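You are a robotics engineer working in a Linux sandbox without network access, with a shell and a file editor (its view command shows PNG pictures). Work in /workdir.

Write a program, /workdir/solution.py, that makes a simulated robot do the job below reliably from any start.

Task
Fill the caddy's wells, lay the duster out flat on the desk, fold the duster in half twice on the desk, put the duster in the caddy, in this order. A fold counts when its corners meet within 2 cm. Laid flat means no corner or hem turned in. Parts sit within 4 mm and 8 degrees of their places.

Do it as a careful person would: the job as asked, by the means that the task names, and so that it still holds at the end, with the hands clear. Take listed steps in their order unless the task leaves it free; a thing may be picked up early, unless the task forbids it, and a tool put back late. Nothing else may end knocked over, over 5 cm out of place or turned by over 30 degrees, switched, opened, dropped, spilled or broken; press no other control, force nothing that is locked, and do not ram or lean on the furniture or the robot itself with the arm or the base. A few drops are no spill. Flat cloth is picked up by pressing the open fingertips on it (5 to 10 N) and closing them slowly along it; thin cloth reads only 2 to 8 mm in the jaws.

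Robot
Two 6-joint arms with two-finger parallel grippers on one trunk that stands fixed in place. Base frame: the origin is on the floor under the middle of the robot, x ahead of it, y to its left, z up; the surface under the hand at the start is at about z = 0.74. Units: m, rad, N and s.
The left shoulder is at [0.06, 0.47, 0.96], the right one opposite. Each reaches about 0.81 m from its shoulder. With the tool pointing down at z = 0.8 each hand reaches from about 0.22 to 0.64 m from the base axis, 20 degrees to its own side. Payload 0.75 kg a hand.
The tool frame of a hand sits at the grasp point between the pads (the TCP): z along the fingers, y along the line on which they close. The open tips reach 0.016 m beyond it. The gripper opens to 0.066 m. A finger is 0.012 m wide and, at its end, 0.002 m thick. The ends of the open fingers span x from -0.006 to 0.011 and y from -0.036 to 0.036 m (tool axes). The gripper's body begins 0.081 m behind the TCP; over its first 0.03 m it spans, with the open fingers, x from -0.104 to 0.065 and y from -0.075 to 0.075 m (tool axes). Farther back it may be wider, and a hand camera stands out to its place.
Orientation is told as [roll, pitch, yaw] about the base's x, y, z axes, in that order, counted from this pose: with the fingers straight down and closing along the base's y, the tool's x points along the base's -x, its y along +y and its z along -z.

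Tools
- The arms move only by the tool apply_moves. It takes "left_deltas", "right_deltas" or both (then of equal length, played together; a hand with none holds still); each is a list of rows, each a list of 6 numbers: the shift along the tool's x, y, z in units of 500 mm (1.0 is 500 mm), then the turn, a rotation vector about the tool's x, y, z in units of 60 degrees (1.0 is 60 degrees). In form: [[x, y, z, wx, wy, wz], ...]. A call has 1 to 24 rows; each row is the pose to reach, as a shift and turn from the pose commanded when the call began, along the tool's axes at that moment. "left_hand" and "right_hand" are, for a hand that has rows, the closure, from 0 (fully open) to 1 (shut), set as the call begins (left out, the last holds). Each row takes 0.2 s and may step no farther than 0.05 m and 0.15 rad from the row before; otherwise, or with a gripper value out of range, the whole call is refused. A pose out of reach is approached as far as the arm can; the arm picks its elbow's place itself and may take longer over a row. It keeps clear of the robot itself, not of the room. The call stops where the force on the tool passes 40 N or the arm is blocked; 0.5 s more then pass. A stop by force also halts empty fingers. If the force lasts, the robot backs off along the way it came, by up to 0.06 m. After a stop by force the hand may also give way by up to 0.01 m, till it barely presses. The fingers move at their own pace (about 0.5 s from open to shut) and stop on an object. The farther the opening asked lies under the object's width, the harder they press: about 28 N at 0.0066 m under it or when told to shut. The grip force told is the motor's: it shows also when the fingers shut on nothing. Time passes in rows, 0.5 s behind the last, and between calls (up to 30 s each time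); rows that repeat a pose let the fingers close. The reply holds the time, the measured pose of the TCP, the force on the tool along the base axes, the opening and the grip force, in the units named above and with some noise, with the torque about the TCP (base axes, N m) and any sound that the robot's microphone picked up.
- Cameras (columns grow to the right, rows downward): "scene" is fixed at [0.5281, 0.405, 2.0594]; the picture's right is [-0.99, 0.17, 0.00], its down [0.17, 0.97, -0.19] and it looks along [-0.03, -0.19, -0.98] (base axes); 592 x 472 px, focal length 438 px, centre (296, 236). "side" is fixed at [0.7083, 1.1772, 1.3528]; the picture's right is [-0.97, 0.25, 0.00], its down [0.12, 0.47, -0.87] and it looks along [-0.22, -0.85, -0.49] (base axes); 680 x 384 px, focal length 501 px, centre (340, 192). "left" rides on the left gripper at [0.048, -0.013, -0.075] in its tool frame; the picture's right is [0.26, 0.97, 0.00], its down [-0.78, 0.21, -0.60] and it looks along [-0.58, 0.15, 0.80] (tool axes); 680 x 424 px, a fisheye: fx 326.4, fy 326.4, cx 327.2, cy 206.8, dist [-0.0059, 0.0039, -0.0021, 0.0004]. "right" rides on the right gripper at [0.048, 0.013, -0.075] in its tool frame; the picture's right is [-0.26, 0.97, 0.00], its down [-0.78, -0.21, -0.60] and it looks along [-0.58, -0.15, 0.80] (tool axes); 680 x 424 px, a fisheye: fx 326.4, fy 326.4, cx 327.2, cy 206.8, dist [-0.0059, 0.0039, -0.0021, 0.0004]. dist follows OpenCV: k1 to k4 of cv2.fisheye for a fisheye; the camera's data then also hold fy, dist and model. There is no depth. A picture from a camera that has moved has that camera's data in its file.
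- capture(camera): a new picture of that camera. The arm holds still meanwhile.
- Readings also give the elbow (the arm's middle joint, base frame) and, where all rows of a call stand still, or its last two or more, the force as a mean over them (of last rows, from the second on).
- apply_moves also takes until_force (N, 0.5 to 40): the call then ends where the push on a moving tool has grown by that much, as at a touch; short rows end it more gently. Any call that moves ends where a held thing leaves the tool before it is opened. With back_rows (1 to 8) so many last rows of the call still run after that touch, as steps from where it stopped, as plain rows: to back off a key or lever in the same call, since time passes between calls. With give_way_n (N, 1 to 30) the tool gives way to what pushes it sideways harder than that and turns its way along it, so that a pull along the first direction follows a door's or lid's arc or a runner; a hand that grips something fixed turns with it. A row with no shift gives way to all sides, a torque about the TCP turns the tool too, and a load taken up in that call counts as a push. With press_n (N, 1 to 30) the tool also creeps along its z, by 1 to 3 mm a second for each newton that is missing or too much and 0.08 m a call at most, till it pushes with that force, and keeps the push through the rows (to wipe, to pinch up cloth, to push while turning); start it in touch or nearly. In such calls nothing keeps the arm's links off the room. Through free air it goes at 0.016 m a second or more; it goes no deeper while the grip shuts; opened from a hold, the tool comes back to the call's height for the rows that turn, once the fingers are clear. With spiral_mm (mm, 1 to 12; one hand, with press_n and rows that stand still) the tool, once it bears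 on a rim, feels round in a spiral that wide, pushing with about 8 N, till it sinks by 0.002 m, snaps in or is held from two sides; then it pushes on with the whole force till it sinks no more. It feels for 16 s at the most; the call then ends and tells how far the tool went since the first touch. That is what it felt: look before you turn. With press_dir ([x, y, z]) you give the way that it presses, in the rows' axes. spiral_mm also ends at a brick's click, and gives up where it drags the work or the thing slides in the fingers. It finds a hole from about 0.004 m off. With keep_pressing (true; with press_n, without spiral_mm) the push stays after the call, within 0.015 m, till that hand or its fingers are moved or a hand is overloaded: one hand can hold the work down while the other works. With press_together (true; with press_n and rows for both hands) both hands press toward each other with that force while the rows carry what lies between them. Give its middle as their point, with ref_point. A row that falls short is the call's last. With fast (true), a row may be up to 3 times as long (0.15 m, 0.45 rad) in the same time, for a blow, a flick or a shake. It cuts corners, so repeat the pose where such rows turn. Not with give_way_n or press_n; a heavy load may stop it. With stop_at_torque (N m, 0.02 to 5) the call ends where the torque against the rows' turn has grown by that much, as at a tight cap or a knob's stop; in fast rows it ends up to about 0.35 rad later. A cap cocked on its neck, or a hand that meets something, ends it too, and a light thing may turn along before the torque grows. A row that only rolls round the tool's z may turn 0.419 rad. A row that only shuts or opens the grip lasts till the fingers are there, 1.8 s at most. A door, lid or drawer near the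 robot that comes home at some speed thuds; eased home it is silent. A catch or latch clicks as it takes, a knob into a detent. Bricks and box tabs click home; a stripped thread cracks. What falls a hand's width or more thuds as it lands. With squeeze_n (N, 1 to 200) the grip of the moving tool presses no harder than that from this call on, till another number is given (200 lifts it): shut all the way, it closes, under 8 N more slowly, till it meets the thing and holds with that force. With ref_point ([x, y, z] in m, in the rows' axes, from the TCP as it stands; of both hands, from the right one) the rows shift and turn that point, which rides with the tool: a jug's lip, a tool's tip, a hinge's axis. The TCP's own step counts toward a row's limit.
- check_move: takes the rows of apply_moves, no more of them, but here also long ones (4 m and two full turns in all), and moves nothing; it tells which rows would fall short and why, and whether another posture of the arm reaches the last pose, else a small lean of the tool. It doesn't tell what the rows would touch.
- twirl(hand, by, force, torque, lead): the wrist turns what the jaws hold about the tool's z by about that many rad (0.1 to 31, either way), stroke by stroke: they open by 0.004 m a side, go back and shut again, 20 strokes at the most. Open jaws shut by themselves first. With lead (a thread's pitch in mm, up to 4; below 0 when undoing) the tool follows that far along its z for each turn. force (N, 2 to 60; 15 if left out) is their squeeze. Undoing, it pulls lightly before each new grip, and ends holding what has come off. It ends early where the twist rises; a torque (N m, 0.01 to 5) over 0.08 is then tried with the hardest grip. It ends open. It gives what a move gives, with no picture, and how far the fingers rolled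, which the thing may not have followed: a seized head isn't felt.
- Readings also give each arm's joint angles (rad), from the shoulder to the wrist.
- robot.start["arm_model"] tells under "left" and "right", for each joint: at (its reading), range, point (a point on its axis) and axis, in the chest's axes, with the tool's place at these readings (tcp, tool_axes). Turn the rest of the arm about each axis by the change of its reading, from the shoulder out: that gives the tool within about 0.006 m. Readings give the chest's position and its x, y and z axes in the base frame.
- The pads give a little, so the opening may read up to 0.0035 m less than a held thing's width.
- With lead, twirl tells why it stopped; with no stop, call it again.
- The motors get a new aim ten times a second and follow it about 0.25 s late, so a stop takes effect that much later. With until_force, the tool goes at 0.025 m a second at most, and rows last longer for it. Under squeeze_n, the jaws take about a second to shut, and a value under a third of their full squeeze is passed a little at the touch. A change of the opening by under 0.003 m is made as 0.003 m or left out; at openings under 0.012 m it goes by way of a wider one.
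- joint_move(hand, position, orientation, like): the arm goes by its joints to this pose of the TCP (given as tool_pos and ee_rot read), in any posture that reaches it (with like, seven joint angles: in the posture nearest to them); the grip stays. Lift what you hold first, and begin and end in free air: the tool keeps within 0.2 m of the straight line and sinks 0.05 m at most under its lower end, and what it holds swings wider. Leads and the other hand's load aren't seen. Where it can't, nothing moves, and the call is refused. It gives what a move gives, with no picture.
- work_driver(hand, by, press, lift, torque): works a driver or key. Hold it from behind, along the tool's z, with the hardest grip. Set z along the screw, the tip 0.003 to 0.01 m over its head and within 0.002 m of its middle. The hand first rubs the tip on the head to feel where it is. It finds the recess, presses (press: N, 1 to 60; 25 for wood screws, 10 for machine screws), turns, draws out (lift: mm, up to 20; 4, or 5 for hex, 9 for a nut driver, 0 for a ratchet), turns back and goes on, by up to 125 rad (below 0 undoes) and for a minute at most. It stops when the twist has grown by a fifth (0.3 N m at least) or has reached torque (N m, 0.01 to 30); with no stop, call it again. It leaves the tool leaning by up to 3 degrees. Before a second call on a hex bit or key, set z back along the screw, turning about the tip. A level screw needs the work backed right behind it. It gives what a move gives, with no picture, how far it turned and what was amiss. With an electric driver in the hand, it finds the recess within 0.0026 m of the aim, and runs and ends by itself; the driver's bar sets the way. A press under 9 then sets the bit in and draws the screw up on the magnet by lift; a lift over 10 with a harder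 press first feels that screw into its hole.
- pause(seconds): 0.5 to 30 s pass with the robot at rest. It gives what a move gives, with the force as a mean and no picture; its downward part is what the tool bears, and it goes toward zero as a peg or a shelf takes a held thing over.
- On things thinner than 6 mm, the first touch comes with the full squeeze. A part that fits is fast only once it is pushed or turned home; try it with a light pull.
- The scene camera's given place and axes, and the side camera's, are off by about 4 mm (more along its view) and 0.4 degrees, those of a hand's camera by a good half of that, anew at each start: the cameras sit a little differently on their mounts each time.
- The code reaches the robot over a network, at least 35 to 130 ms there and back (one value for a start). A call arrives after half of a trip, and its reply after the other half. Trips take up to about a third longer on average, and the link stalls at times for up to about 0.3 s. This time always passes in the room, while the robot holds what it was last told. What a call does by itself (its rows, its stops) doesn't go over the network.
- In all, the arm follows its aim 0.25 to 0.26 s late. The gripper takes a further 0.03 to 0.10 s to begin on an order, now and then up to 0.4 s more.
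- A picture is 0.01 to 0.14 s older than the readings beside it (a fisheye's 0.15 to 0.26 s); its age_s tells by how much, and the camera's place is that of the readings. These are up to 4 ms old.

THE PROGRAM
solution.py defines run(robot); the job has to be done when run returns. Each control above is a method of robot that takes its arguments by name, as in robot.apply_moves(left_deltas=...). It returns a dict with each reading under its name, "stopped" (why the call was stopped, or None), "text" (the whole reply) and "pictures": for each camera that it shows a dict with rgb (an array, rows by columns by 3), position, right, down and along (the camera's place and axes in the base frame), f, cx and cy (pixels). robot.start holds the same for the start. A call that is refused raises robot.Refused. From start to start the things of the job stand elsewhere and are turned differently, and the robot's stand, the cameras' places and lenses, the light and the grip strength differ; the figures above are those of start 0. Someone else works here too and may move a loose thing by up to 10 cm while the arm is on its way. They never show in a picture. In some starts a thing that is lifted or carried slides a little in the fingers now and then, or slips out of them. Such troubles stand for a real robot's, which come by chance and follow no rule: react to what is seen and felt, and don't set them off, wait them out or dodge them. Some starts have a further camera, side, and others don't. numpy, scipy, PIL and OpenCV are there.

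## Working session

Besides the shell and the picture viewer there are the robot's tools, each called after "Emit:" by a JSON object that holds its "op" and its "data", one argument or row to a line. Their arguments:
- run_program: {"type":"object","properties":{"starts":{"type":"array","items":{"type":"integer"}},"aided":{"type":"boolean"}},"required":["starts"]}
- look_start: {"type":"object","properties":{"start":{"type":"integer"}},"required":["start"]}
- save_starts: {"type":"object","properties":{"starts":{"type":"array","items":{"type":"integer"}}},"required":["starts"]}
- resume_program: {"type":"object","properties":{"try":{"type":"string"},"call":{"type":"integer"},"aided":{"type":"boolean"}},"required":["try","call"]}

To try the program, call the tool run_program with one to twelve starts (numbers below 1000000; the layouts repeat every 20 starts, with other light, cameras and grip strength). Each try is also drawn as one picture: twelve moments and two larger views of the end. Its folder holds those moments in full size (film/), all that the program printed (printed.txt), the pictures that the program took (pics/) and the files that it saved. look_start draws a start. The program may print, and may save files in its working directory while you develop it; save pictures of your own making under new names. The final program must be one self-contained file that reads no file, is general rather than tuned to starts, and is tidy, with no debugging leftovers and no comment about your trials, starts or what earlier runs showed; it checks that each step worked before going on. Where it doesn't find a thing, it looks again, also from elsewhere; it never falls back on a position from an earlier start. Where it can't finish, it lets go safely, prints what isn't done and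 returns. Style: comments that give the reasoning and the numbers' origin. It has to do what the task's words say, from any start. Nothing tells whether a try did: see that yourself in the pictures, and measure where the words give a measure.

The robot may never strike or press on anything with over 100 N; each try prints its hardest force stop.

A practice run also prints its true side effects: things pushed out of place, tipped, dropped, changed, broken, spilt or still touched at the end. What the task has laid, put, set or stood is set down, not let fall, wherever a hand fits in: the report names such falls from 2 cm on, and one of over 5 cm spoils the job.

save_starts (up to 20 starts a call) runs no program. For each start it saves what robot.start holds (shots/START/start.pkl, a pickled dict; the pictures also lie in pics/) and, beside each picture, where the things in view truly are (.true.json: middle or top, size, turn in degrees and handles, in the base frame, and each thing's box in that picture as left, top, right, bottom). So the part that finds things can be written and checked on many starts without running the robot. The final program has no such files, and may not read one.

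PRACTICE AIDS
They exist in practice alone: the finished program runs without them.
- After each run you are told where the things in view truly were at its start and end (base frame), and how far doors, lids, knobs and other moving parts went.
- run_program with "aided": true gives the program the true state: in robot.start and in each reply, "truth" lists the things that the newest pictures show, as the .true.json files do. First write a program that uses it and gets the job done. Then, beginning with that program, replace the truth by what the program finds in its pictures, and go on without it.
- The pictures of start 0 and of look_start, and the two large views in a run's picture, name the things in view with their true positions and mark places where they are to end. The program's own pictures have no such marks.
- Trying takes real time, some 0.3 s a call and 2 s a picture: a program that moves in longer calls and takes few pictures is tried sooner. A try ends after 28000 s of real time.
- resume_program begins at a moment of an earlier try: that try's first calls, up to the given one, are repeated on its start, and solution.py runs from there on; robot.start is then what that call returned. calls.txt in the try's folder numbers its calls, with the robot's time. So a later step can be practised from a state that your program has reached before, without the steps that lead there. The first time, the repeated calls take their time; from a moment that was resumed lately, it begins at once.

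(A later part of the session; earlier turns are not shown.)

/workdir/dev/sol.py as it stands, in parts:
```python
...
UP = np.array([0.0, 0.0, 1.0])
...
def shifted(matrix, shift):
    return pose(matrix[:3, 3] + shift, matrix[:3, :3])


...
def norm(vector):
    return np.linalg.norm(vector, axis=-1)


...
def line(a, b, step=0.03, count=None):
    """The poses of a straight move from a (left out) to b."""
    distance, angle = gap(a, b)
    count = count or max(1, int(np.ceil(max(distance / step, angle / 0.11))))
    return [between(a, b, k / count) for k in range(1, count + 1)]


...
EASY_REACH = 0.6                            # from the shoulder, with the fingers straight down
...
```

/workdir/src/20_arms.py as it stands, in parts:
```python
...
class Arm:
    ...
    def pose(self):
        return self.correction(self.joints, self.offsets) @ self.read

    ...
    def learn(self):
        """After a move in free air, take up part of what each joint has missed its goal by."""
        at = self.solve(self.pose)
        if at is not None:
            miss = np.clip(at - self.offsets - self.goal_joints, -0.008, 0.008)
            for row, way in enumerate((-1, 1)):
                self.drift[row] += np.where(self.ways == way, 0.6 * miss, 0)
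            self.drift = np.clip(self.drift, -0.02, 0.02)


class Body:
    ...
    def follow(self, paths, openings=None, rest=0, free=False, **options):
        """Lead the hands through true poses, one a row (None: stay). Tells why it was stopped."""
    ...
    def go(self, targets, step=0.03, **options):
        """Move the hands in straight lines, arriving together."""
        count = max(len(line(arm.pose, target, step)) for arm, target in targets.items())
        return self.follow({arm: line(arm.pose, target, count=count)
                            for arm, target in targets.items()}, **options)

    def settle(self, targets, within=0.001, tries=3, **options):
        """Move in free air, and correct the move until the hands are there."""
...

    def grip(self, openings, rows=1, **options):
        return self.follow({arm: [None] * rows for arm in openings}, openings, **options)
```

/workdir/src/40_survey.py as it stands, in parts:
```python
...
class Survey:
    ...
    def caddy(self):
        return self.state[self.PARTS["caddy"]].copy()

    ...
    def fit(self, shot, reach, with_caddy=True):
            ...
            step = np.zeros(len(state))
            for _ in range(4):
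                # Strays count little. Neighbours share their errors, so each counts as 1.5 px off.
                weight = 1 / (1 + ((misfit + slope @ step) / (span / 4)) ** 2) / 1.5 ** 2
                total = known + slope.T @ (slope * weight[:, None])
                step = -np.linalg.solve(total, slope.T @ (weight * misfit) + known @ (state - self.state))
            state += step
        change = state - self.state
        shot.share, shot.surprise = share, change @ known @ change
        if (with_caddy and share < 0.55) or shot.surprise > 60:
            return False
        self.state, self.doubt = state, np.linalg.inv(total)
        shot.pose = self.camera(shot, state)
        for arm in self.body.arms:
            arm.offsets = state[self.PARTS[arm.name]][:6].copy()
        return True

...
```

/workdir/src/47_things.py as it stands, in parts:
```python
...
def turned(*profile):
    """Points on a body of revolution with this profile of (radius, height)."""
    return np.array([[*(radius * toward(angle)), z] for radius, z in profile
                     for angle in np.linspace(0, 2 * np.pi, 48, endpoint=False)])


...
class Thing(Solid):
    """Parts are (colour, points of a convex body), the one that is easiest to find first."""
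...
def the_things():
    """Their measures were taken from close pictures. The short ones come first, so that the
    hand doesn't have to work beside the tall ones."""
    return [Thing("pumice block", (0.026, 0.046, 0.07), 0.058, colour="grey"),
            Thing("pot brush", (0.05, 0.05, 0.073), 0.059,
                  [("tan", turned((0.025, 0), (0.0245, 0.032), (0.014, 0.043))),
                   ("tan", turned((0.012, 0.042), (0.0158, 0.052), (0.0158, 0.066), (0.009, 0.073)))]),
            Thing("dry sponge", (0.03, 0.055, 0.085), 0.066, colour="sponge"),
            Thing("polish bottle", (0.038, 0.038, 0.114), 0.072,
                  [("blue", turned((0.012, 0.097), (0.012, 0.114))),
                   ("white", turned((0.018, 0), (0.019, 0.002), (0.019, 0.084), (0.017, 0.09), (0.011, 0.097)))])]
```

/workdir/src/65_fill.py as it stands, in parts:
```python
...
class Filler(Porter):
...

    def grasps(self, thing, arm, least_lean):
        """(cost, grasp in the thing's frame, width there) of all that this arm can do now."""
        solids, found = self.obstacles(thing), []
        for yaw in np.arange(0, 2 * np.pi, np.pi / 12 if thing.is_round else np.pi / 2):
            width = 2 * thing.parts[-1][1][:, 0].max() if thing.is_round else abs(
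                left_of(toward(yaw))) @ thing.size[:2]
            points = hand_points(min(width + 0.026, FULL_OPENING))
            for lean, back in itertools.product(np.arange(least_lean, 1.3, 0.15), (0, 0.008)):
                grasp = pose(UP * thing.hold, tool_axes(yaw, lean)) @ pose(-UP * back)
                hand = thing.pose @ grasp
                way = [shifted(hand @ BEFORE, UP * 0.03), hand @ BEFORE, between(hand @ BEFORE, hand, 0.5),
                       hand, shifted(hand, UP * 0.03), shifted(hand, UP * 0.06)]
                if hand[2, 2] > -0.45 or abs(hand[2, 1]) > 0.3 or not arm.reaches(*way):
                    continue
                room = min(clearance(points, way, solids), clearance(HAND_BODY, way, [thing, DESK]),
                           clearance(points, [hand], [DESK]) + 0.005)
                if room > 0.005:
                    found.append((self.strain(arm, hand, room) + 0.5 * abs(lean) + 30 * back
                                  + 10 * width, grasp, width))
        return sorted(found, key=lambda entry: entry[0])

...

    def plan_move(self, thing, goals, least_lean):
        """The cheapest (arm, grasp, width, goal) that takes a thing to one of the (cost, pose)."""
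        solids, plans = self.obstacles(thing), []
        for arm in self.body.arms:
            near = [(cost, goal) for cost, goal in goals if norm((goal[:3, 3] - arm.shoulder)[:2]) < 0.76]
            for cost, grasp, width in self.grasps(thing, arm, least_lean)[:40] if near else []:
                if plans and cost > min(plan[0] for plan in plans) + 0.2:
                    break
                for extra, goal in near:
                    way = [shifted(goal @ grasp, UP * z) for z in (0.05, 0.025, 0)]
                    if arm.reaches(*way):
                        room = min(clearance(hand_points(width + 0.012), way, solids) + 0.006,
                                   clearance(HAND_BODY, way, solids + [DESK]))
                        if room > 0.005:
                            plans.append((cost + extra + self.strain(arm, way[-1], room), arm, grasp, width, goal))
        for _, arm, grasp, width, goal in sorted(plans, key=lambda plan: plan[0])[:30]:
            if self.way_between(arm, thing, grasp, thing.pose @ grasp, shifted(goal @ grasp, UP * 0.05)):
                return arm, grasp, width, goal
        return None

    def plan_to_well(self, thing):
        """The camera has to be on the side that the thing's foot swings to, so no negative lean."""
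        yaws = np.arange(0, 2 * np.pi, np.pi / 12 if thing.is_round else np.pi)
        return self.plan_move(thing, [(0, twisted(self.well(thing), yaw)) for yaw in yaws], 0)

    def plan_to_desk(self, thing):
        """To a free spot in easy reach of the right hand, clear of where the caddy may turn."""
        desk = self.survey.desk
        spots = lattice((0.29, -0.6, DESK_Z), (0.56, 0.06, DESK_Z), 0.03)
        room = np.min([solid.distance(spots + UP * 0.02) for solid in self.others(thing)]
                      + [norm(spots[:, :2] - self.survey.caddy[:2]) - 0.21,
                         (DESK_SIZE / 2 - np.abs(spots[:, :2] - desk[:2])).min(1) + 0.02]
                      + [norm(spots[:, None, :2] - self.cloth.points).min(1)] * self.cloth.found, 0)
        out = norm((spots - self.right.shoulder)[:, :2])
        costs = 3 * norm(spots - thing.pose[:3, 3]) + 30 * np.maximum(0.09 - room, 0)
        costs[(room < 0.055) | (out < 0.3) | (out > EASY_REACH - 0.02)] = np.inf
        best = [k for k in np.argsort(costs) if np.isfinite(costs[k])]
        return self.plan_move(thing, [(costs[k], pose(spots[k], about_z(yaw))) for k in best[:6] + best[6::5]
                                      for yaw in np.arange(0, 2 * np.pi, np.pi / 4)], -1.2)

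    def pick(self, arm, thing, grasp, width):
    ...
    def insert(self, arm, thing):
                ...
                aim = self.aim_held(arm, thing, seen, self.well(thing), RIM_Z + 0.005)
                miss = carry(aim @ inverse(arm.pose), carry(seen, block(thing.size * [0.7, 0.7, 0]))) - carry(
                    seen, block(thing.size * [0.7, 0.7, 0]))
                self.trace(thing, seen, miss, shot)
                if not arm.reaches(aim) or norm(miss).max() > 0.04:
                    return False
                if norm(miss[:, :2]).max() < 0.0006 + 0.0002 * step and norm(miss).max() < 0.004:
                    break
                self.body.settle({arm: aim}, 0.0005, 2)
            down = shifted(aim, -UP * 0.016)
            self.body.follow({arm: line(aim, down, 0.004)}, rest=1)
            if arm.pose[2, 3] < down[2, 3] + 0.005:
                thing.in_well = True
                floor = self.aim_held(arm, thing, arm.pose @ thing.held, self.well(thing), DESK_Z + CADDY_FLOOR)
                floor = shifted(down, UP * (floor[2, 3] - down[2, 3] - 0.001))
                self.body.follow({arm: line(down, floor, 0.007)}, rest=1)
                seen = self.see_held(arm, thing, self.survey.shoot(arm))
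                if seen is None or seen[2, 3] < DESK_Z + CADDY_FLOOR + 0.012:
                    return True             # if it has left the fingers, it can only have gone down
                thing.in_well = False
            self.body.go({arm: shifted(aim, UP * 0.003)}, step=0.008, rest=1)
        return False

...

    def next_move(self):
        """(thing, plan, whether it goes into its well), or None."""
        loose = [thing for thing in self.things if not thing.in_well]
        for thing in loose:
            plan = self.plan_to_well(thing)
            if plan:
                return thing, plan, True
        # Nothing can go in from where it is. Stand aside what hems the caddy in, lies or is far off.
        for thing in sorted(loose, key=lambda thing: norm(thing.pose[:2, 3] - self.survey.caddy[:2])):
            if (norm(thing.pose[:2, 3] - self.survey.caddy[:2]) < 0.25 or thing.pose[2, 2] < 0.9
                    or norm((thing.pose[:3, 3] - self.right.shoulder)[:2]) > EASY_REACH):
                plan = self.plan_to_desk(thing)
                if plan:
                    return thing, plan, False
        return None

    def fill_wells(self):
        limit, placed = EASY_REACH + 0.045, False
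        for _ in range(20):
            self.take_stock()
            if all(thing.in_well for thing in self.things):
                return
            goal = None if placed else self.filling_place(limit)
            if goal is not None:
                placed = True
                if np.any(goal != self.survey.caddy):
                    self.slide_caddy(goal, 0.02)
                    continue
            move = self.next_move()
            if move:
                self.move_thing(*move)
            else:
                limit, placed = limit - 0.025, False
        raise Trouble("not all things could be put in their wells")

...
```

View /workdir/dev/a.png

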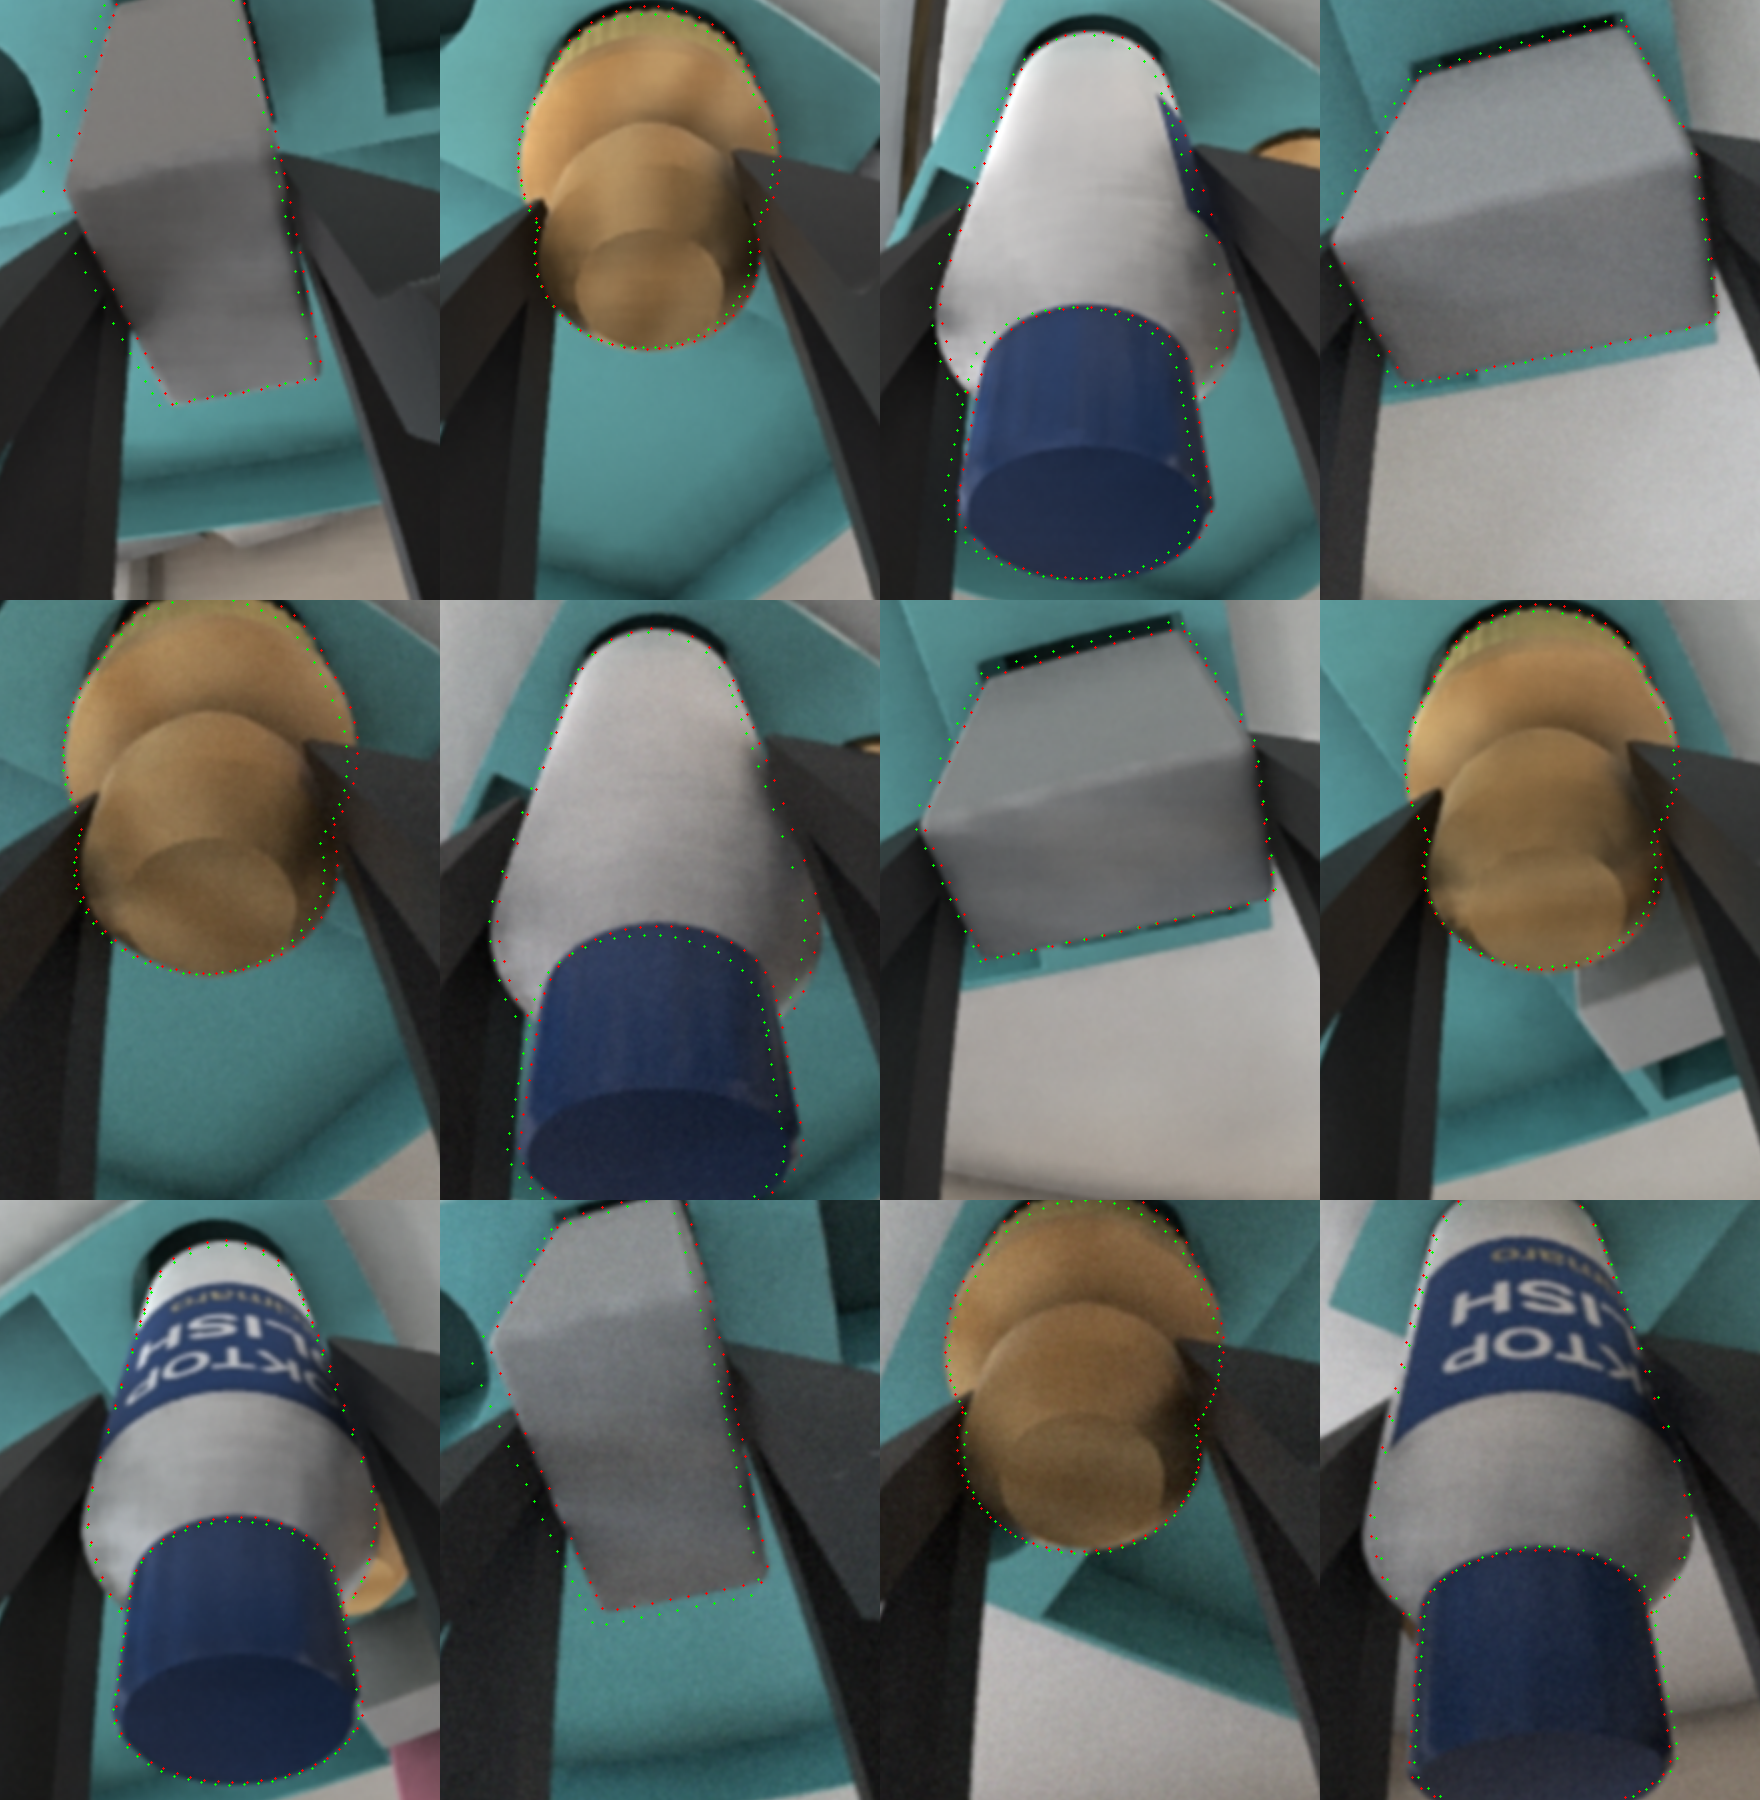

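```bash
cd /workdir && python3 - <<'E'
p='src/40_survey.py'; s=open(p).read()
s=s.replace("share < 0.55) or shot.surprise > 60:","share < (0.42 if shot.arm else 0.55)) or change @ known @ change > 60:")
s=s.replace("        shot.share, shot.surprise = share, change @ known @ change\n","        shot.share = share\n")
open(p,'w').write(s)
p='src/47_things.py'; s=open(p).read()
s=s.replace('''Thing("pumice block", (0.026, 0.046, 0.07), 0.058, colour="grey")''','''Thing("pumice block", (0.0254, 0.0454, 0.07), 0.058, colour="grey")''')
s=s.replace("turned((0.025, 0), (0.0245, 0.032), (0.014, 0.043))","turned((0.0255, 0), (0.0252, 0.032), (0.014, 0.043))")
s=s.replace("turned((0.012, 0.042), (0.0158, 0.052), (0.0158, 0.066), (0.009, 0.073))","turned((0.012, 0.042), (0.0163, 0.052), (0.0163, 0.066), (0.009, 0.0735))")
open(p,'w').write(s)
p='src/20_arms.py'; s=open(p).read()
s=s.replace('''    def grip(self, openings''','''    def sink(self, arm, target, by=0.012):
        """Come down to a pose from above. Each joint then turns the same way as the last time, and
        as it will farther down, so that its friction is the same and what learn() took up holds."""
        above = shifted(target, UP * by)
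        return self.go({arm: above}) or self.follow({arm: line(above, target, by / 3)}, rest=1, free=True)

    def grip(self, openings''')
s=s.replace("0.6 * miss","0.75 * miss")
open(p,'w').write(s)
p='src/65_fill.py'; s=open(p).read()
s=s.replace("                self.body.settle({arm: aim}, 0.0005, 2)\n","                self.body.sink(arm, aim)\n")
s=s.replace("            self.body.go({arm: shifted(aim, UP * 0.003)}, step=0.008, rest=1)\n","            self.body.sink(arm, aim)\n")
s=s.replace("def grasps(self, thing, arm, least_lean):","def grasps(self, thing, arm, leans):")
s=s.replace("itertools.product(np.arange(least_lean, 1.3, 0.15), (0, 0.008))","itertools.product(leans, (0, 0.008))")
s=s.replace("def plan_move(self, thing, goals, least_lean):","def plan_move(self, thing, goals, leans):")
s=s.replace("self.grasps(thing, arm, least_lean)","self.grasps(thing, arm, leans)")
s=s.replace('''    def plan_to_well(self, thing):
        """The camera has to be on the side that the thing's foot swings to, so no negative lean."""
''','''    def plan_to_well(self, thing, leans):
''')
s=s.replace("for yaw in yaws], 0)","for yaw in yaws], leans)")
s=s.replace("for yaw in np.arange(0, 2 * np.pi, np.pi / 4)], -1.2)","for yaw in np.arange(0, 2 * np.pi, np.pi / 4)],\n                              np.arange(-1.2, 1.3, 0.15))")
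old=s[s.index("    def next_move"):s.index("    def fill_wells")]
new='''    def next_move(self):
        """(thing, plan, whether it goes into its well), or None."""
        loose = [thing for thing in self.things if not thing.in_well]
        # The hand's camera sees the foot of what it holds only at leans from 0 to about 0.35.
        moves = [(thing, (0, 0.15, 0.3)) for thing in loose]
        # If nothing can go in from where it is, stand aside what hems the caddy in, lies or is far off.
        moves += [(thing, None) for thing in sorted(loose, key=self.off_caddy)
                  if self.off_caddy(thing) < 0.25 or thing.pose[2, 2] < 0.9
                  or norm((thing.pose[:3, 3] - self.right.shoulder)[:2]) > EASY_REACH]
        for thing, leans in moves + [(thing, (-0.15, 0.45, 0.6)) for thing in loose]:
            plan = self.plan_to_well(thing, leans) if leans else self.plan_to_desk(thing)
            if plan:
                return thing, plan, bool(leans)
        return None

    def off_caddy(self, thing):
        return norm(thing.pose[:2, 3] - self.survey.caddy[:2])

'''
s=s.replace(old,new)
open(p,'w').write(s)
E
python3 dev/build.py; cd dev; python3 t_ins4.py 012_start16 012_start37 012_start44 012_start32 012_start18; cat t_plan.py
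```

```text
012_start16
   pumic n21 [-0.2  2.4 -0.4  1.   1.   0.9] sd0.7
   pot b n4 [-1.2  0.7  0.4  1.   1.   0.8] sd0.4
   dry s n4 [ 0.3  0.6 -0.4  1.   1.   0.9] sd0.5
   polis n3 [-1.3  1.2 -0.   0.9  1.   0.6] sd0.5
012_start37
   pumic n2 [-0.5  1.5 -0.4  1.   1.   0.7] sd0.3
   pot b n4 [-2.   1.1  0.5  1.   1.   0.8] sd0.2
   dry s n6 [ 0.2  3.1 -1.4  0.9  1.   0.9] sd0.7
   polis n3 [-1.6  1.2  0.6  0.9  1.   0.6] sd0.5
012_start44
   pumic n4 [ 0.6  1.1 -0.7  1.   1.   0.8] sd0.3
   pot b n5 [-1.3  0.4  0.8  0.9  1.   0.8] sd0.8
   dry s n5 [ 0.2  2.1 -0.7  0.8  1.   0.9] sd0.6
   polis n6 [-0.8  0.1  0.1  0.9  1.   0.7] sd0.3
012_start32
   pumic n5 [-2.4  1.4 -0.7  1.   1.   0.8] sd0.7
   pot b n3 [-1.4  0.5 -0.   1.   1.   0.7] sd0.5
   dry s n2 [ 6.  -2.8 -0.7  0.8  0.5  0.5] sd2.0
   polis n3 [-0.4 -1.5  0.2  0.8  1.   0.6] sd1.0
012_start18
   pot b n3 [-1.5 -1.3  0.2  1.   1.   0.8] sd0.6
   dry s n2 [-0.8 -0.1 -0.5  0.8  1.   0.9] sd0.2
   polis n5 [-0.3 -0.9  0.5  0.9  1.   0.6] sd0.4
from replay import *; import cv2,time; from truth import *
class R: pass
def world(i):
    r=R(); r.start=start(i); r.capture=lambda camera: r.start; r.Refused=Exception
    w=getattr(sol,'Job',sol.Filler)(r); T=truth(i); s=w.survey
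    s.reset('caddy',[*T['caddy']['centre'][:2],np.radians(T['caddy']['yaw'])],[1,1,1]); s.reset('desk',[*T['desk_top']['top'][:2],0],[1,1,1])
    for t in w.things: t.pose=sol.on_desk([*T[t.name]['centre'][:2],np.radians(T[t.name]['yaw'])])
    w.cloth=sol.Outline(s.shoot()); return w,T
def slide(w,goal,out):
    s=w.survey; out.append('MOVE%s'%((goal-s.caddy)*[100,100,57.3]).round().astype(int).tolist())
    for k in range(5):
        now=s.caddy; move=goal-now
        if sol.norm(move)<1e-6: break
        places=np.linspace(now,goal,int(np.ceil(max(sol.norm(move[:2])/.03,abs(move[2])/.17)))+1); c=w.wall_grip(places)
        if c is None: out.append('NOGRIP'); return False
        out.append(c[1].name[0]+str(c[0])); s.reset('caddy',places[c[0]-1],[1,1,1])
    return True
def fill(w,out):
    s=w.survey; limit=.645; placed=False; home=s.caddy
    for _ in range(12):
        if all(t.in_well for t in w.things): break
        goal=None if placed else w.filling_place(limit)
        if goal is not None:
            placed=True
            if np.any(goal!=s.caddy):
                if not slide(w,goal,out): return
                continue
        m=w.next_move()
        if not m: limit-=.025; placed=False; out.append('TIGHTEN'); continue
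        t,p,well=m
        if well: out.append('%s:%s%d/%d'%(t.name[:3],p[0].name[0],np.degrees(np.arccos(-p[1][2,2])),p[2]*1000)); t.in_well=True
        else: out.append('STAGE %s:%s %s'%(t.name[:3],p[0].name[0],p[3][:2,3].round(2))); t.pose=p[3]
    goal=w.caddy_goal(lambda p: np.where(w.in_the_way(p),np.inf,0))
    if goal is None: out.append('NOPARK'); return
    if np.any(goal!=s.caddy): slide(w,goal,out)
    tray=sol.carry(sol.on_desk(s.caddy),[*sol.TRAY_MIDDLE,0])[:2]-w.right.shoulder[:2]
    out.append('tray %.2f wells at %d'%(sol.norm(tray),np.degrees(sol.wrap(s.caddy[2]+np.pi/2-sol.heading(tray)))))
    if np.any(home!=s.caddy): slide(w,home,out)
if __name__=='__main__':
  for i in range(20):
    w,T=world(i); out=[]; t0=time.time(); fill(w,out)
    print(i,*out,'%.0fs'%(time.time()-t0))
```

```bash
cd /workdir && cat dev/cloth_lib.py dev/exp6.py dev/exp7.py; cat dev/layouts.py
```

```text
TIP = np.array([0.0025, 0, TIP_LENGTH])
def tip_pose(tip, axes):
    """The tool pose whose fingertips' middle is over tip, their lowest corner at its height."""
    position = np.asarray(tip, float) - axes @ TIP
    position[2] += 0.0085 * abs(axes[2, 0])
    return pose(position, axes)
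def tipof(arm):
    tip = carry(arm.pose, TIP); tip[2] -= 0.0085 * abs(arm.pose[2, 0]); return tip
def tilted(arm, tip, axes, tilt):
    out = unit(np.r_[(tip - arm.shoulder)[:2], 0])
    return tip_pose(tip, turn(np.cross(out, UP) * tilt) @ axes)
def least_lean(arm, xy, yaw, start=0.0):
    for lean in np.arange(start, 0.9, 0.04):
        if all(arm.reaches(tip_pose([*xy, DESK_Z + z], tool_axes(yaw, lean))) for z in (-0.025, 0.06)): return lean
    return None
def snap(w, *cams):
    for c in cams:
        if c in LOG.start['pictures']: w.body.robot.capture(camera=c)
def corners(w):
    snap(w, 'scene'); return np.array(LOG.T['duster']['own_corners'])
def report(w, tag):
    k = corners(w); d = LOG.T['duster']
    say(tag, 'open', d['lies_open'], 'top', d['top_z'], 'z', ((k[:, 2] - .74) * 1000).round().astype(int), 'd01,12,23,30,02,13', (np.array([norm(k[a] - k[b]) for a, b in ((0,1),(1,2),(2,3),(3,0),(0,2),(1,3))]) * 1000).astype(int))
    return k
def pinch(w, spots, opening=0.066, force=11.0, steps=(0.6, 0.3, 0), roll={}):
    """spots: {arm: (xy, yaw, lean)}"""
    b = w.body
    def at(arm, z): xy, yaw, lean = spots[arm]; return tip_pose([*xy, DESK_Z + z], turn(np.r_[toward(yaw), 0] * roll.get(arm, 0)) @ tool_axes(yaw, lean))
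    for arm in spots:
        arm.yaw, arm.lean = spots[arm][1:]
        if gap(arm.pose, at(arm, 0.06))[0] > 0.08 or gap(arm.pose, at(arm, 0.06))[1] > 0.5: w.travel(arm, at(arm, 0.06))
    b.settle({a: at(a, 0.018) for a in spots}, 0.003, 2, openings={a: opening for a in spots})
    soft = {a: 0.0045 * norm(spots[a][0] - a.shoulder[:2]) ** 2 for a in spots}
    depth = {a: -0.004 + 5 * soft[a] for a in spots}
    def press():
        for _ in range(4):
            if all(abs(a.force[2] - force) < 2.5 for a in spots): break
            b.press({a: np.clip((force - a.force[2]) * soft[a], -0.006, 0.01) for a in spots})
    b.go({a: at(a, -depth[a]) for a in spots}, step=0.008, rest=1)
    press()
    fz = [round(a.force[2]) for a in spots]; tz = [round((tipof(a)[2] - DESK_Z) * 1000) for a in spots]
    if getattr(w, 'squeeze', 0): b.grip({a: 0 for a in spots}, rows=3, squeeze_n=w.squeeze)
    else:
        for o in steps:
            if b.grip({a: opening * o for a in spots}) and o: press()
    w.note = getattr(w, 'note', '') + ' w' + ','.join('%.1f' % (a.width * 1000) for a in spots) + ('' if all(8 <= f <= 14 for f in fz) else '(fz%s)' % fz)
    for a, z in zip(spots, tz): a.touch = z / 1000
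def carry_tips(w, ways, step=0.025, **k):
    """ways: {arm: [(tip, yaw, lean), ...]} with equal counts; straight between them"""
    rows = {}
    for a in ways:
        keys = [np.r_[tipof(a), a.yaw, a.lean]] + [np.r_[t, y, l] for t, y, l in ways[a]]
        for key in keys:
            out = heading(key[:2] - a.shoulder[:2]); key[3] = out + wrap(key[3] - out)
        for key in keys[1:]:
            out = heading(key[:2] - a.shoulder[:2]); key[3] = out + np.clip(key[3] - out, -2.6, 2.6)
        rows[a] = np.array(keys); a.yaw, a.lean = keys[-1][3:]
    steps = np.max([np.maximum(norm(np.diff(r[:, :3], axis=0)) / step, np.abs(np.diff(r[:, 3:], axis=0)).max(1) / 0.11) for r in rows.values()], axis=0)
    marks = np.r_[0, np.cumsum(np.maximum(steps, 1e-6))]
    at = np.linspace(0, marks[-1], int(np.ceil(marks[-1])) + 1)[1:]
    paths = {}
    for a, r in rows.items():
        r = np.array([np.interp(at, marks, c) for c in r.T]).T
        need = []
        for x in r:
            for tilt in np.arange(0, 1.7, 0.04):
                if a.reaches(tilted(a, x[:3], tool_axes(*x[3:]), tilt)): break
            need.append(tilt)
        need = np.array(need); i = np.arange(len(need))
        need = (need[None] - 0.07 * np.abs(i[:, None] - i[None])).max(1)
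        paths[a] = [tilted(a, x[:3], tool_axes(*x[3:]), t) for x, t in zip(r, need)]
    return w.body.follow(paths, **k)
def best_yaw(arm, xy, yaw):
    """this yaw or its opposite, with the least lean"""
    out = heading(xy - arm.shoulder[:2])
    for y in sorted((yaw, wrap(yaw + np.pi)), key=lambda y: abs(wrap(y - out))):
        lean = least_lean(arm, xy, y)
        if lean is not None: return xy, y, lean
    return xy, out, least_lean(arm, xy, out)
def let_go(w, arms, opening=0.035):
    w.body.grip({a: opening for a in arms})
    carry_tips(w, {a: [(tipof(a) + [0, 0, 0.08], a.yaw, a.lean)] for a in arms})

def pinch_well(w, spots, opening=0.066):
    for k in range(3):
        pinch(w, spots, opening)
        bad = [a for a in spots if a.width < 0.0008]
        if not bad: return
        let_go(w, bad, 0.05); spots = {a: spots[a] for a in bad}; opening = min(0.066, opening + 0.01)

def tell(w, *a):
    say(*a, getattr(w, 'note', '')); w.note = ''
def variant_of(table):
    return table[int(hashlib.md5(np.asarray(LOG.start['pictures']['scene']['rgb']).tobytes()).hexdigest(), 16) % len(table)]
import hashlib
def lift_and_lay(w, k, ir, il, x0, yc, opening=0.04, inset=0.012):
    L, R = w.left, w.right; c = np.array(LOG.T['duster']['centre'])
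    yr = heading(c - k[ir]); gr = k[ir, :2] + inset * toward(yr)
    yl = heading(c - k[il]); gl = k[il, :2] + (inset + 0.004) * toward(yl)
    sr = best_yaw(R, gr, yr); sl = best_yaw(L, gl, yl)
    pinch_well(w, {R: sr, L: sl}, opening)
    flip = np.pi if abs(wrap(L.yaw - yl)) > 2 else 0
    h = 0.14
    def both(x, z, yaw=0.8): return {R: ([x, yc - h, z], yaw, 0), L: ([x, yc + h, z], -yaw + flip, 0)}
    def path(*ws, **k): return carry_tips(w, {a: [x[a] for x in ws] for a in (L, R)}, **k)
    path({R: ([*gr, .82], R.yaw, R.lean), L: ([*gl, .82], L.yaw, L.lean)}, both(0.5, 1.03, 1.2), both(0.57, 1.08, 1.2), both(0.65, 1.07, 1.0), step=0.035, rest=3)
    xe = x0 + 0.055
    path(both(0.61, 1.01), both(0.47, 0.87), both(xe + 0.04, 0.775), both(xe, 0.75), step=0.03)
    let_go(w, [L, R]); w.park(L, R)
    return corners(w)
def spread(w):
    L, R = w.left, w.right; s = w.survey
    x0 = max(s.desk[0] - 0.35, 0.25); yc = 0.11
    k = corners(w); c = np.array(LOG.T['duster']['centre'])
    yaw = heading(c - k[3]); g = k[3, :2] + 0.012 * toward(yaw)
    pinch_well(w, {L: best_yaw(L, g, yaw)}, 0.04)
    A = np.array([x0 + 0.12, yc - 0.14])
    carry_tips(w, {L: [([*g, .78], L.yaw, 0), ([*A, .77], L.yaw, 0), ([*A, .747], L.yaw, 0)]})
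    let_go(w, [L]); w.park(L)
    k = lift_and_lay(w, corners(w), 3, 0, x0, yc); o = [LOG.T['duster']['lies_open']]
    for _ in range(2):
        if o[-1] >= 0.95: break
        far = np.argsort(k[:, 0])[2:]; ir, il = far[np.argsort(k[far, 1])]
        k = lift_and_lay(w, k, ir, il, x0, yc); o.append(LOG.T['duster']['lies_open'])
    tell(w, 'open', o)
    return k
ARC = ((0.03, 0.03), (0.2, 0.09), (0.5, 0.12), (0.8, 0.08), (0.97, 0.03), (1, 0.01))
def mm(*vs): return ' '.join('(%s)' % ','.join('%d' % round(x * 1000) for x in v) for v in vs)
def fold_one(w, k, v_):
    L, R = w.left, w.right
    near = np.argsort(k[:, 0])[:2]; far = np.argsort(k[:, 0])[2:]
    I = (*near[np.argsort(k[near, 1])], *far[np.argsort(k[far, 1])]); nr, nl, fr, fl = k[list(I), :2]
    spots, ways = {}, {}
    for a, p, q, other in ((R, nr, fr, nl), (L, nl, fl, nr)):
        u, v = unit(q - p), unit(other - p)
        g = p + (v_['b1'] - 0.02) * u + 0.012 * v; spots[a] = best_yaw(a, g, heading(v)); e = q + 0.012 * v - 0.008 * u
        y0, l0 = spots[a][1:]
        ways[a] = [([*(g + (e - g) * f), DESK_Z + z], y0, l0) for f, z in ARC]
    pinch_well(w, spots, 0.04)
    F = np.array([[*u, 0], [-u[1], u[0], 0], [0, 0, 1]])
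    def errs(k): return mm(F @ (k[I[0]] - k[I[2]]), F @ (k[I[1]] - k[I[3]]))
    carry_tips(w, ways, step=0.025, rest=1); snap(w, 'left', 'right'); held = errs(corners(w))
    let_go(w, list(spots), 0.03); w.park(L, R)
    k = corners(w); tell(w, 'fold1 held', held, 'end', errs(k))
    return I, k, F
def fold_two(w, I, k, F, v_):
    L = w.left; u = -F[1, :2]; n = -F[0, :2]
    fl, fr = (k[I[1], :2] + k[I[3], :2]) / 2, (k[I[0], :2] + k[I[2], :2]) / 2
    p, q = fl + v_['at'] * n, fr + v_['at'] * n
    g = p + (v_['b2'] - 0.025) * u; e = q - v_['short'] * u
    spot = best_yaw(L, g, heading(n))
    pinch_well(w, {L: spot}, 0.05)
    def errs(k): return mm(*[F @ (k[I[j]] - k[I[2]]) for j in (0, 1, 3)])
    way = [([*(g + (e - g) * f), DESK_Z + z * v_.get('arc', 1) + 0.006], spot[1], 0) for f, z in ARC]
    if v_.get('over'): way[-3:] = [([*(g + (e - g) * 0.85), DESK_Z + 0.09], spot[1], 0), ([*(e + v_['over'] * u), DESK_Z + 0.04], spot[1], 0), ([*(e + v_['over'] * u), DESK_Z + 0.022], spot[1], 0), way[-1]]
    carry_tips(w, {L: way}, step=0.025, rest=1); snap(w, 'side', 'left'); held = errs(corners(w))
    let_go(w, [L], 0.035); w.park(L)
    k = corners(w); tell(w, 'fold2 held', held, 'end', errs(k), 'top', LOG.T['duster']['top_z']); snap(w, 'side')
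    return k
def stow(w, I, k, F, v_):
    R = w.right; stack = k[:, :2].mean(0); x, y = F[0, :2], F[1, :2]
    if v_['t'] == 'open': p, u = stack - 0.078 * x, y
    elif v_['t'] == 'crease': p, u = stack - 0.155 * x + 0.078 * y, x
    else: p, u = stack, unit(y - x)
    g = p + 0.008 * u; across = heading(u) + np.pi / 2
    spot = best_yaw(R, g, across)
    C = LOG.T['caddy_top']; mid = np.array(C['top'][:2]); out = heading(mid - R.shoulder[:2])
    d = min([np.radians(C['yaw']) + j * np.pi / 2 for j in range(4)], key=lambda a: abs(wrap(a - out)))
    yaw = spot[1] + d - heading(u); half = 0.105 if v_['t'] == 'stack' else 0.078
    pinch_well(w, {R: spot}, 0.06)
    e = mid - (min(half, 0.085) - 0.01) * toward(d)
    def at(s, z): return ([*(e + s * toward(d)), DESK_Z + z], yaw, 0)
    carry_tips(w, {R: [([*(g + 0.03 * u), DESK_Z + 0.08], spot[1], 0), ([*(g + 0.06 * u), DESK_Z + 0.25], spot[1], 0), at(0.15, 0.26)]}, step=0.03, rest=2); snap(w, 'side')
    carry_tips(w, {R: [at(0.15, 0.17), at(0.1, 0.11), at(0.03, 0.04), at(0, 0.02)]}, step=0.02, rest=1)
    let_go(w, [R], 0.035); w.park(R)
    k = corners(w); tell(w, 'stow', mm(*[k[I[j]] - k[I[2]] for j in (0, 1, 3)]), 'top', LOG.T['duster']['top_z']); snap(w, 'side')
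def run(robot):
    w = Worker(robot); w.calibrate()
    v = dict(b1=variant_of([0.014, 0.022]), t=variant_of(['open', 'crease', 'crease', 'stack', 'open']))
    v.update(variant_of([dict(at=.075, b2=.022, short=.025), dict(at=.055, b2=.022, short=.025), dict(at=.075, b2=.035, short=.04), dict(at=.075, b2=.028, short=.03, over=.04),
                         dict(at=.04, b2=.025, short=.025), dict(at=.065, b2=.022, short=.025, over=.03), dict(at=.07, b2=.025, short=.03, arc=.7)]))
    w.squeeze = 60; print(v)
    I, k, F = fold_one(w, spread(w), v)
    stow(w, I, fold_two(w, I, k, F, v), F, v)
def mm(*vs): return ' '.join('(%s)' % ','.join('%d' % round(x * 1000) for x in v) for v in vs)
def run(robot):
    w = Worker(robot); w.calibrate(); L = w.left; b = w.body; w.squeeze = 60
    k = corners(w); folded = LOG.T['duster']['lies_open'] < 0.7
    if folded: ids = list(np.argsort(-k[:, 1])[:2]); other = list(np.argsort(-k[:, 1])[2:]); ids.sort(key=lambda i: k[i, 2])
    else:
        near = np.argsort(k[:, 0])[:2]; far = np.argsort(k[:, 0])[2:]; ids = [near[k[near, 1].argmax()]]; other = [far[k[far, 1].argmax()]]
    if folded: trials = [(.03, .05, 0, .02), (.03, .05, 8, .02), (.03, .05, 16, .02), (.04, .05, 0, .02), (.04, .05, 12, .02), (.025, .04, 16, .02), (.025, .04, 24, .02), (.035, .066, 10, .02), (.05, .066, 0, .02), (.05, .066, 10, .02)]
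    else: trials = [(.025, .04, 0, .015), (.025, .04, 8, .015), (.025, .04, 16, .015), (.03, .05, 0, .015), (.03, .05, 8, .015), (.04, .05, 0, .015), (.04, .05, 8, .015), (.03, .066, 8, .015), (.02, .04, 12, .015), (.02, .03, 20, .015), (.05, .05, 0, .015)]
    for bite, opening, roll, inset in trials:
        k = np.array(LOG.T['duster']['own_corners']); p = k[ids, :2].mean(0); u = unit(k[other, :2].mean(0) - p)
        v = np.array([u[1], -u[0]])
        g = p + (bite - opening / 2) * u + inset * v
        spot = best_yaw(L, g, heading(v)); sign = np.sign(toward(spot[1]) @ v)
        pinch(w, {L: spot}, opening, roll={L: sign * np.radians(roll)})
        ty = L.pose[:3, 1] * np.sign(L.pose[:2, 1] @ u); at = tipof(L)[:2] - g
        carry_tips(w, {L: [([*(g + 0.01 * u), DESK_Z + 0.035], spot[1], 0), ([*(g + 0.035 * u), DESK_Z + 0.07], spot[1], 0)]}, rest=1); snap(w, 'left')
        k = np.array(LOG.T['duster']['own_corners']); F = np.array([[*u, 0], [*v, 0], [0, 0, 1]])
        tell(w, 'bite', bite, 'open', opening, 'roll %.0f' % np.degrees(np.arcsin(ty[2])), 'off', mm(F[:2, :2] @ at), 'tipz', L.touch, 'w2 %.1f' % (L.width * 1000), 'corner-tip', mm(*[F @ (k[i] - tipof(L)) for i in ids]))
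        carry_tips(w, {L: [([*(g + 0.0 * u), DESK_Z + 0.035], spot[1], 0), ([*(p + inset * v + 0.008 * u), DESK_Z + 0.012], spot[1], 0)]})
        let_go(w, [L], 0.035); snap(w, 'left')
LAYOUTS={0: [0.658, -0.248], 1: [0.543, -0.214], 2: [0.636, -0.173], 3: [0.499, -0.297], 4: [0.577, -0.357], 5: [0.555, -0.154], 6: [0.623, -0.329], 7: [0.7, -0.236], 8: [0.628, -0.114], 9: [0.653, -0.268], 10: [0.685, -0.235], 11: [0.577, -0.308], 12: [0.704, -0.207], 13: [0.642, -0.245], 14: [0.583, -0.068], 15: [0.571, -0.321], 16: [0.606, -0.1], 17: [0.672, -0.299], 18: [0.591, 0.066], 19: [0.616, -0.162]}
def layout():
    c=np.array(LOG.start_truth["caddy"]["centre"][:2]); return min(LAYOUTS,key=lambda k:norm(c-LAYOUTS[k]))
```

```bash
cd /workdir && cat runs/012_start18/printed.txt | cut -c1-250; ls runs/012_start18 runs/012_start18/film
```

```text
 65    65s stroke [ -60. -160.    0.] left [-4. -4. -0.]
104   105s pumic well l 25 4.4 3.0 1.7 0.6 1.6 0.6 s1.0/-0 
129   133s pot b well r 0 14.5 4.3 0.8 s1.0/2 
153   159s dry s well r 0 5.6 0.6 s1.0/4 
187   194s polis well r 0 4.5 1.0 1.2 2.5 0.7 s0.9/-1 
209   213s stroke [ 55. 155.  -0.] left [ 40. 119.  -4.]
<run_path>.Trouble: no hand can take hold of the caddy
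 [('run', 1698), ('slide_caddy', 1333), ('stroke', 1693), ('stroke', 1287)]
runs/012_start18:
calls.txt
film
film.png
log.pkl
pics
printed.txt
solution.py

runs/012_start18/film:
00_0s.png
01_15s.png
02_38s.png
03_57s.png
04_63s.png
05_76s.png
06_103s.png
07_123s.png
08_151s.png
09_191s.png
10_209s.png
11_217s.png
```

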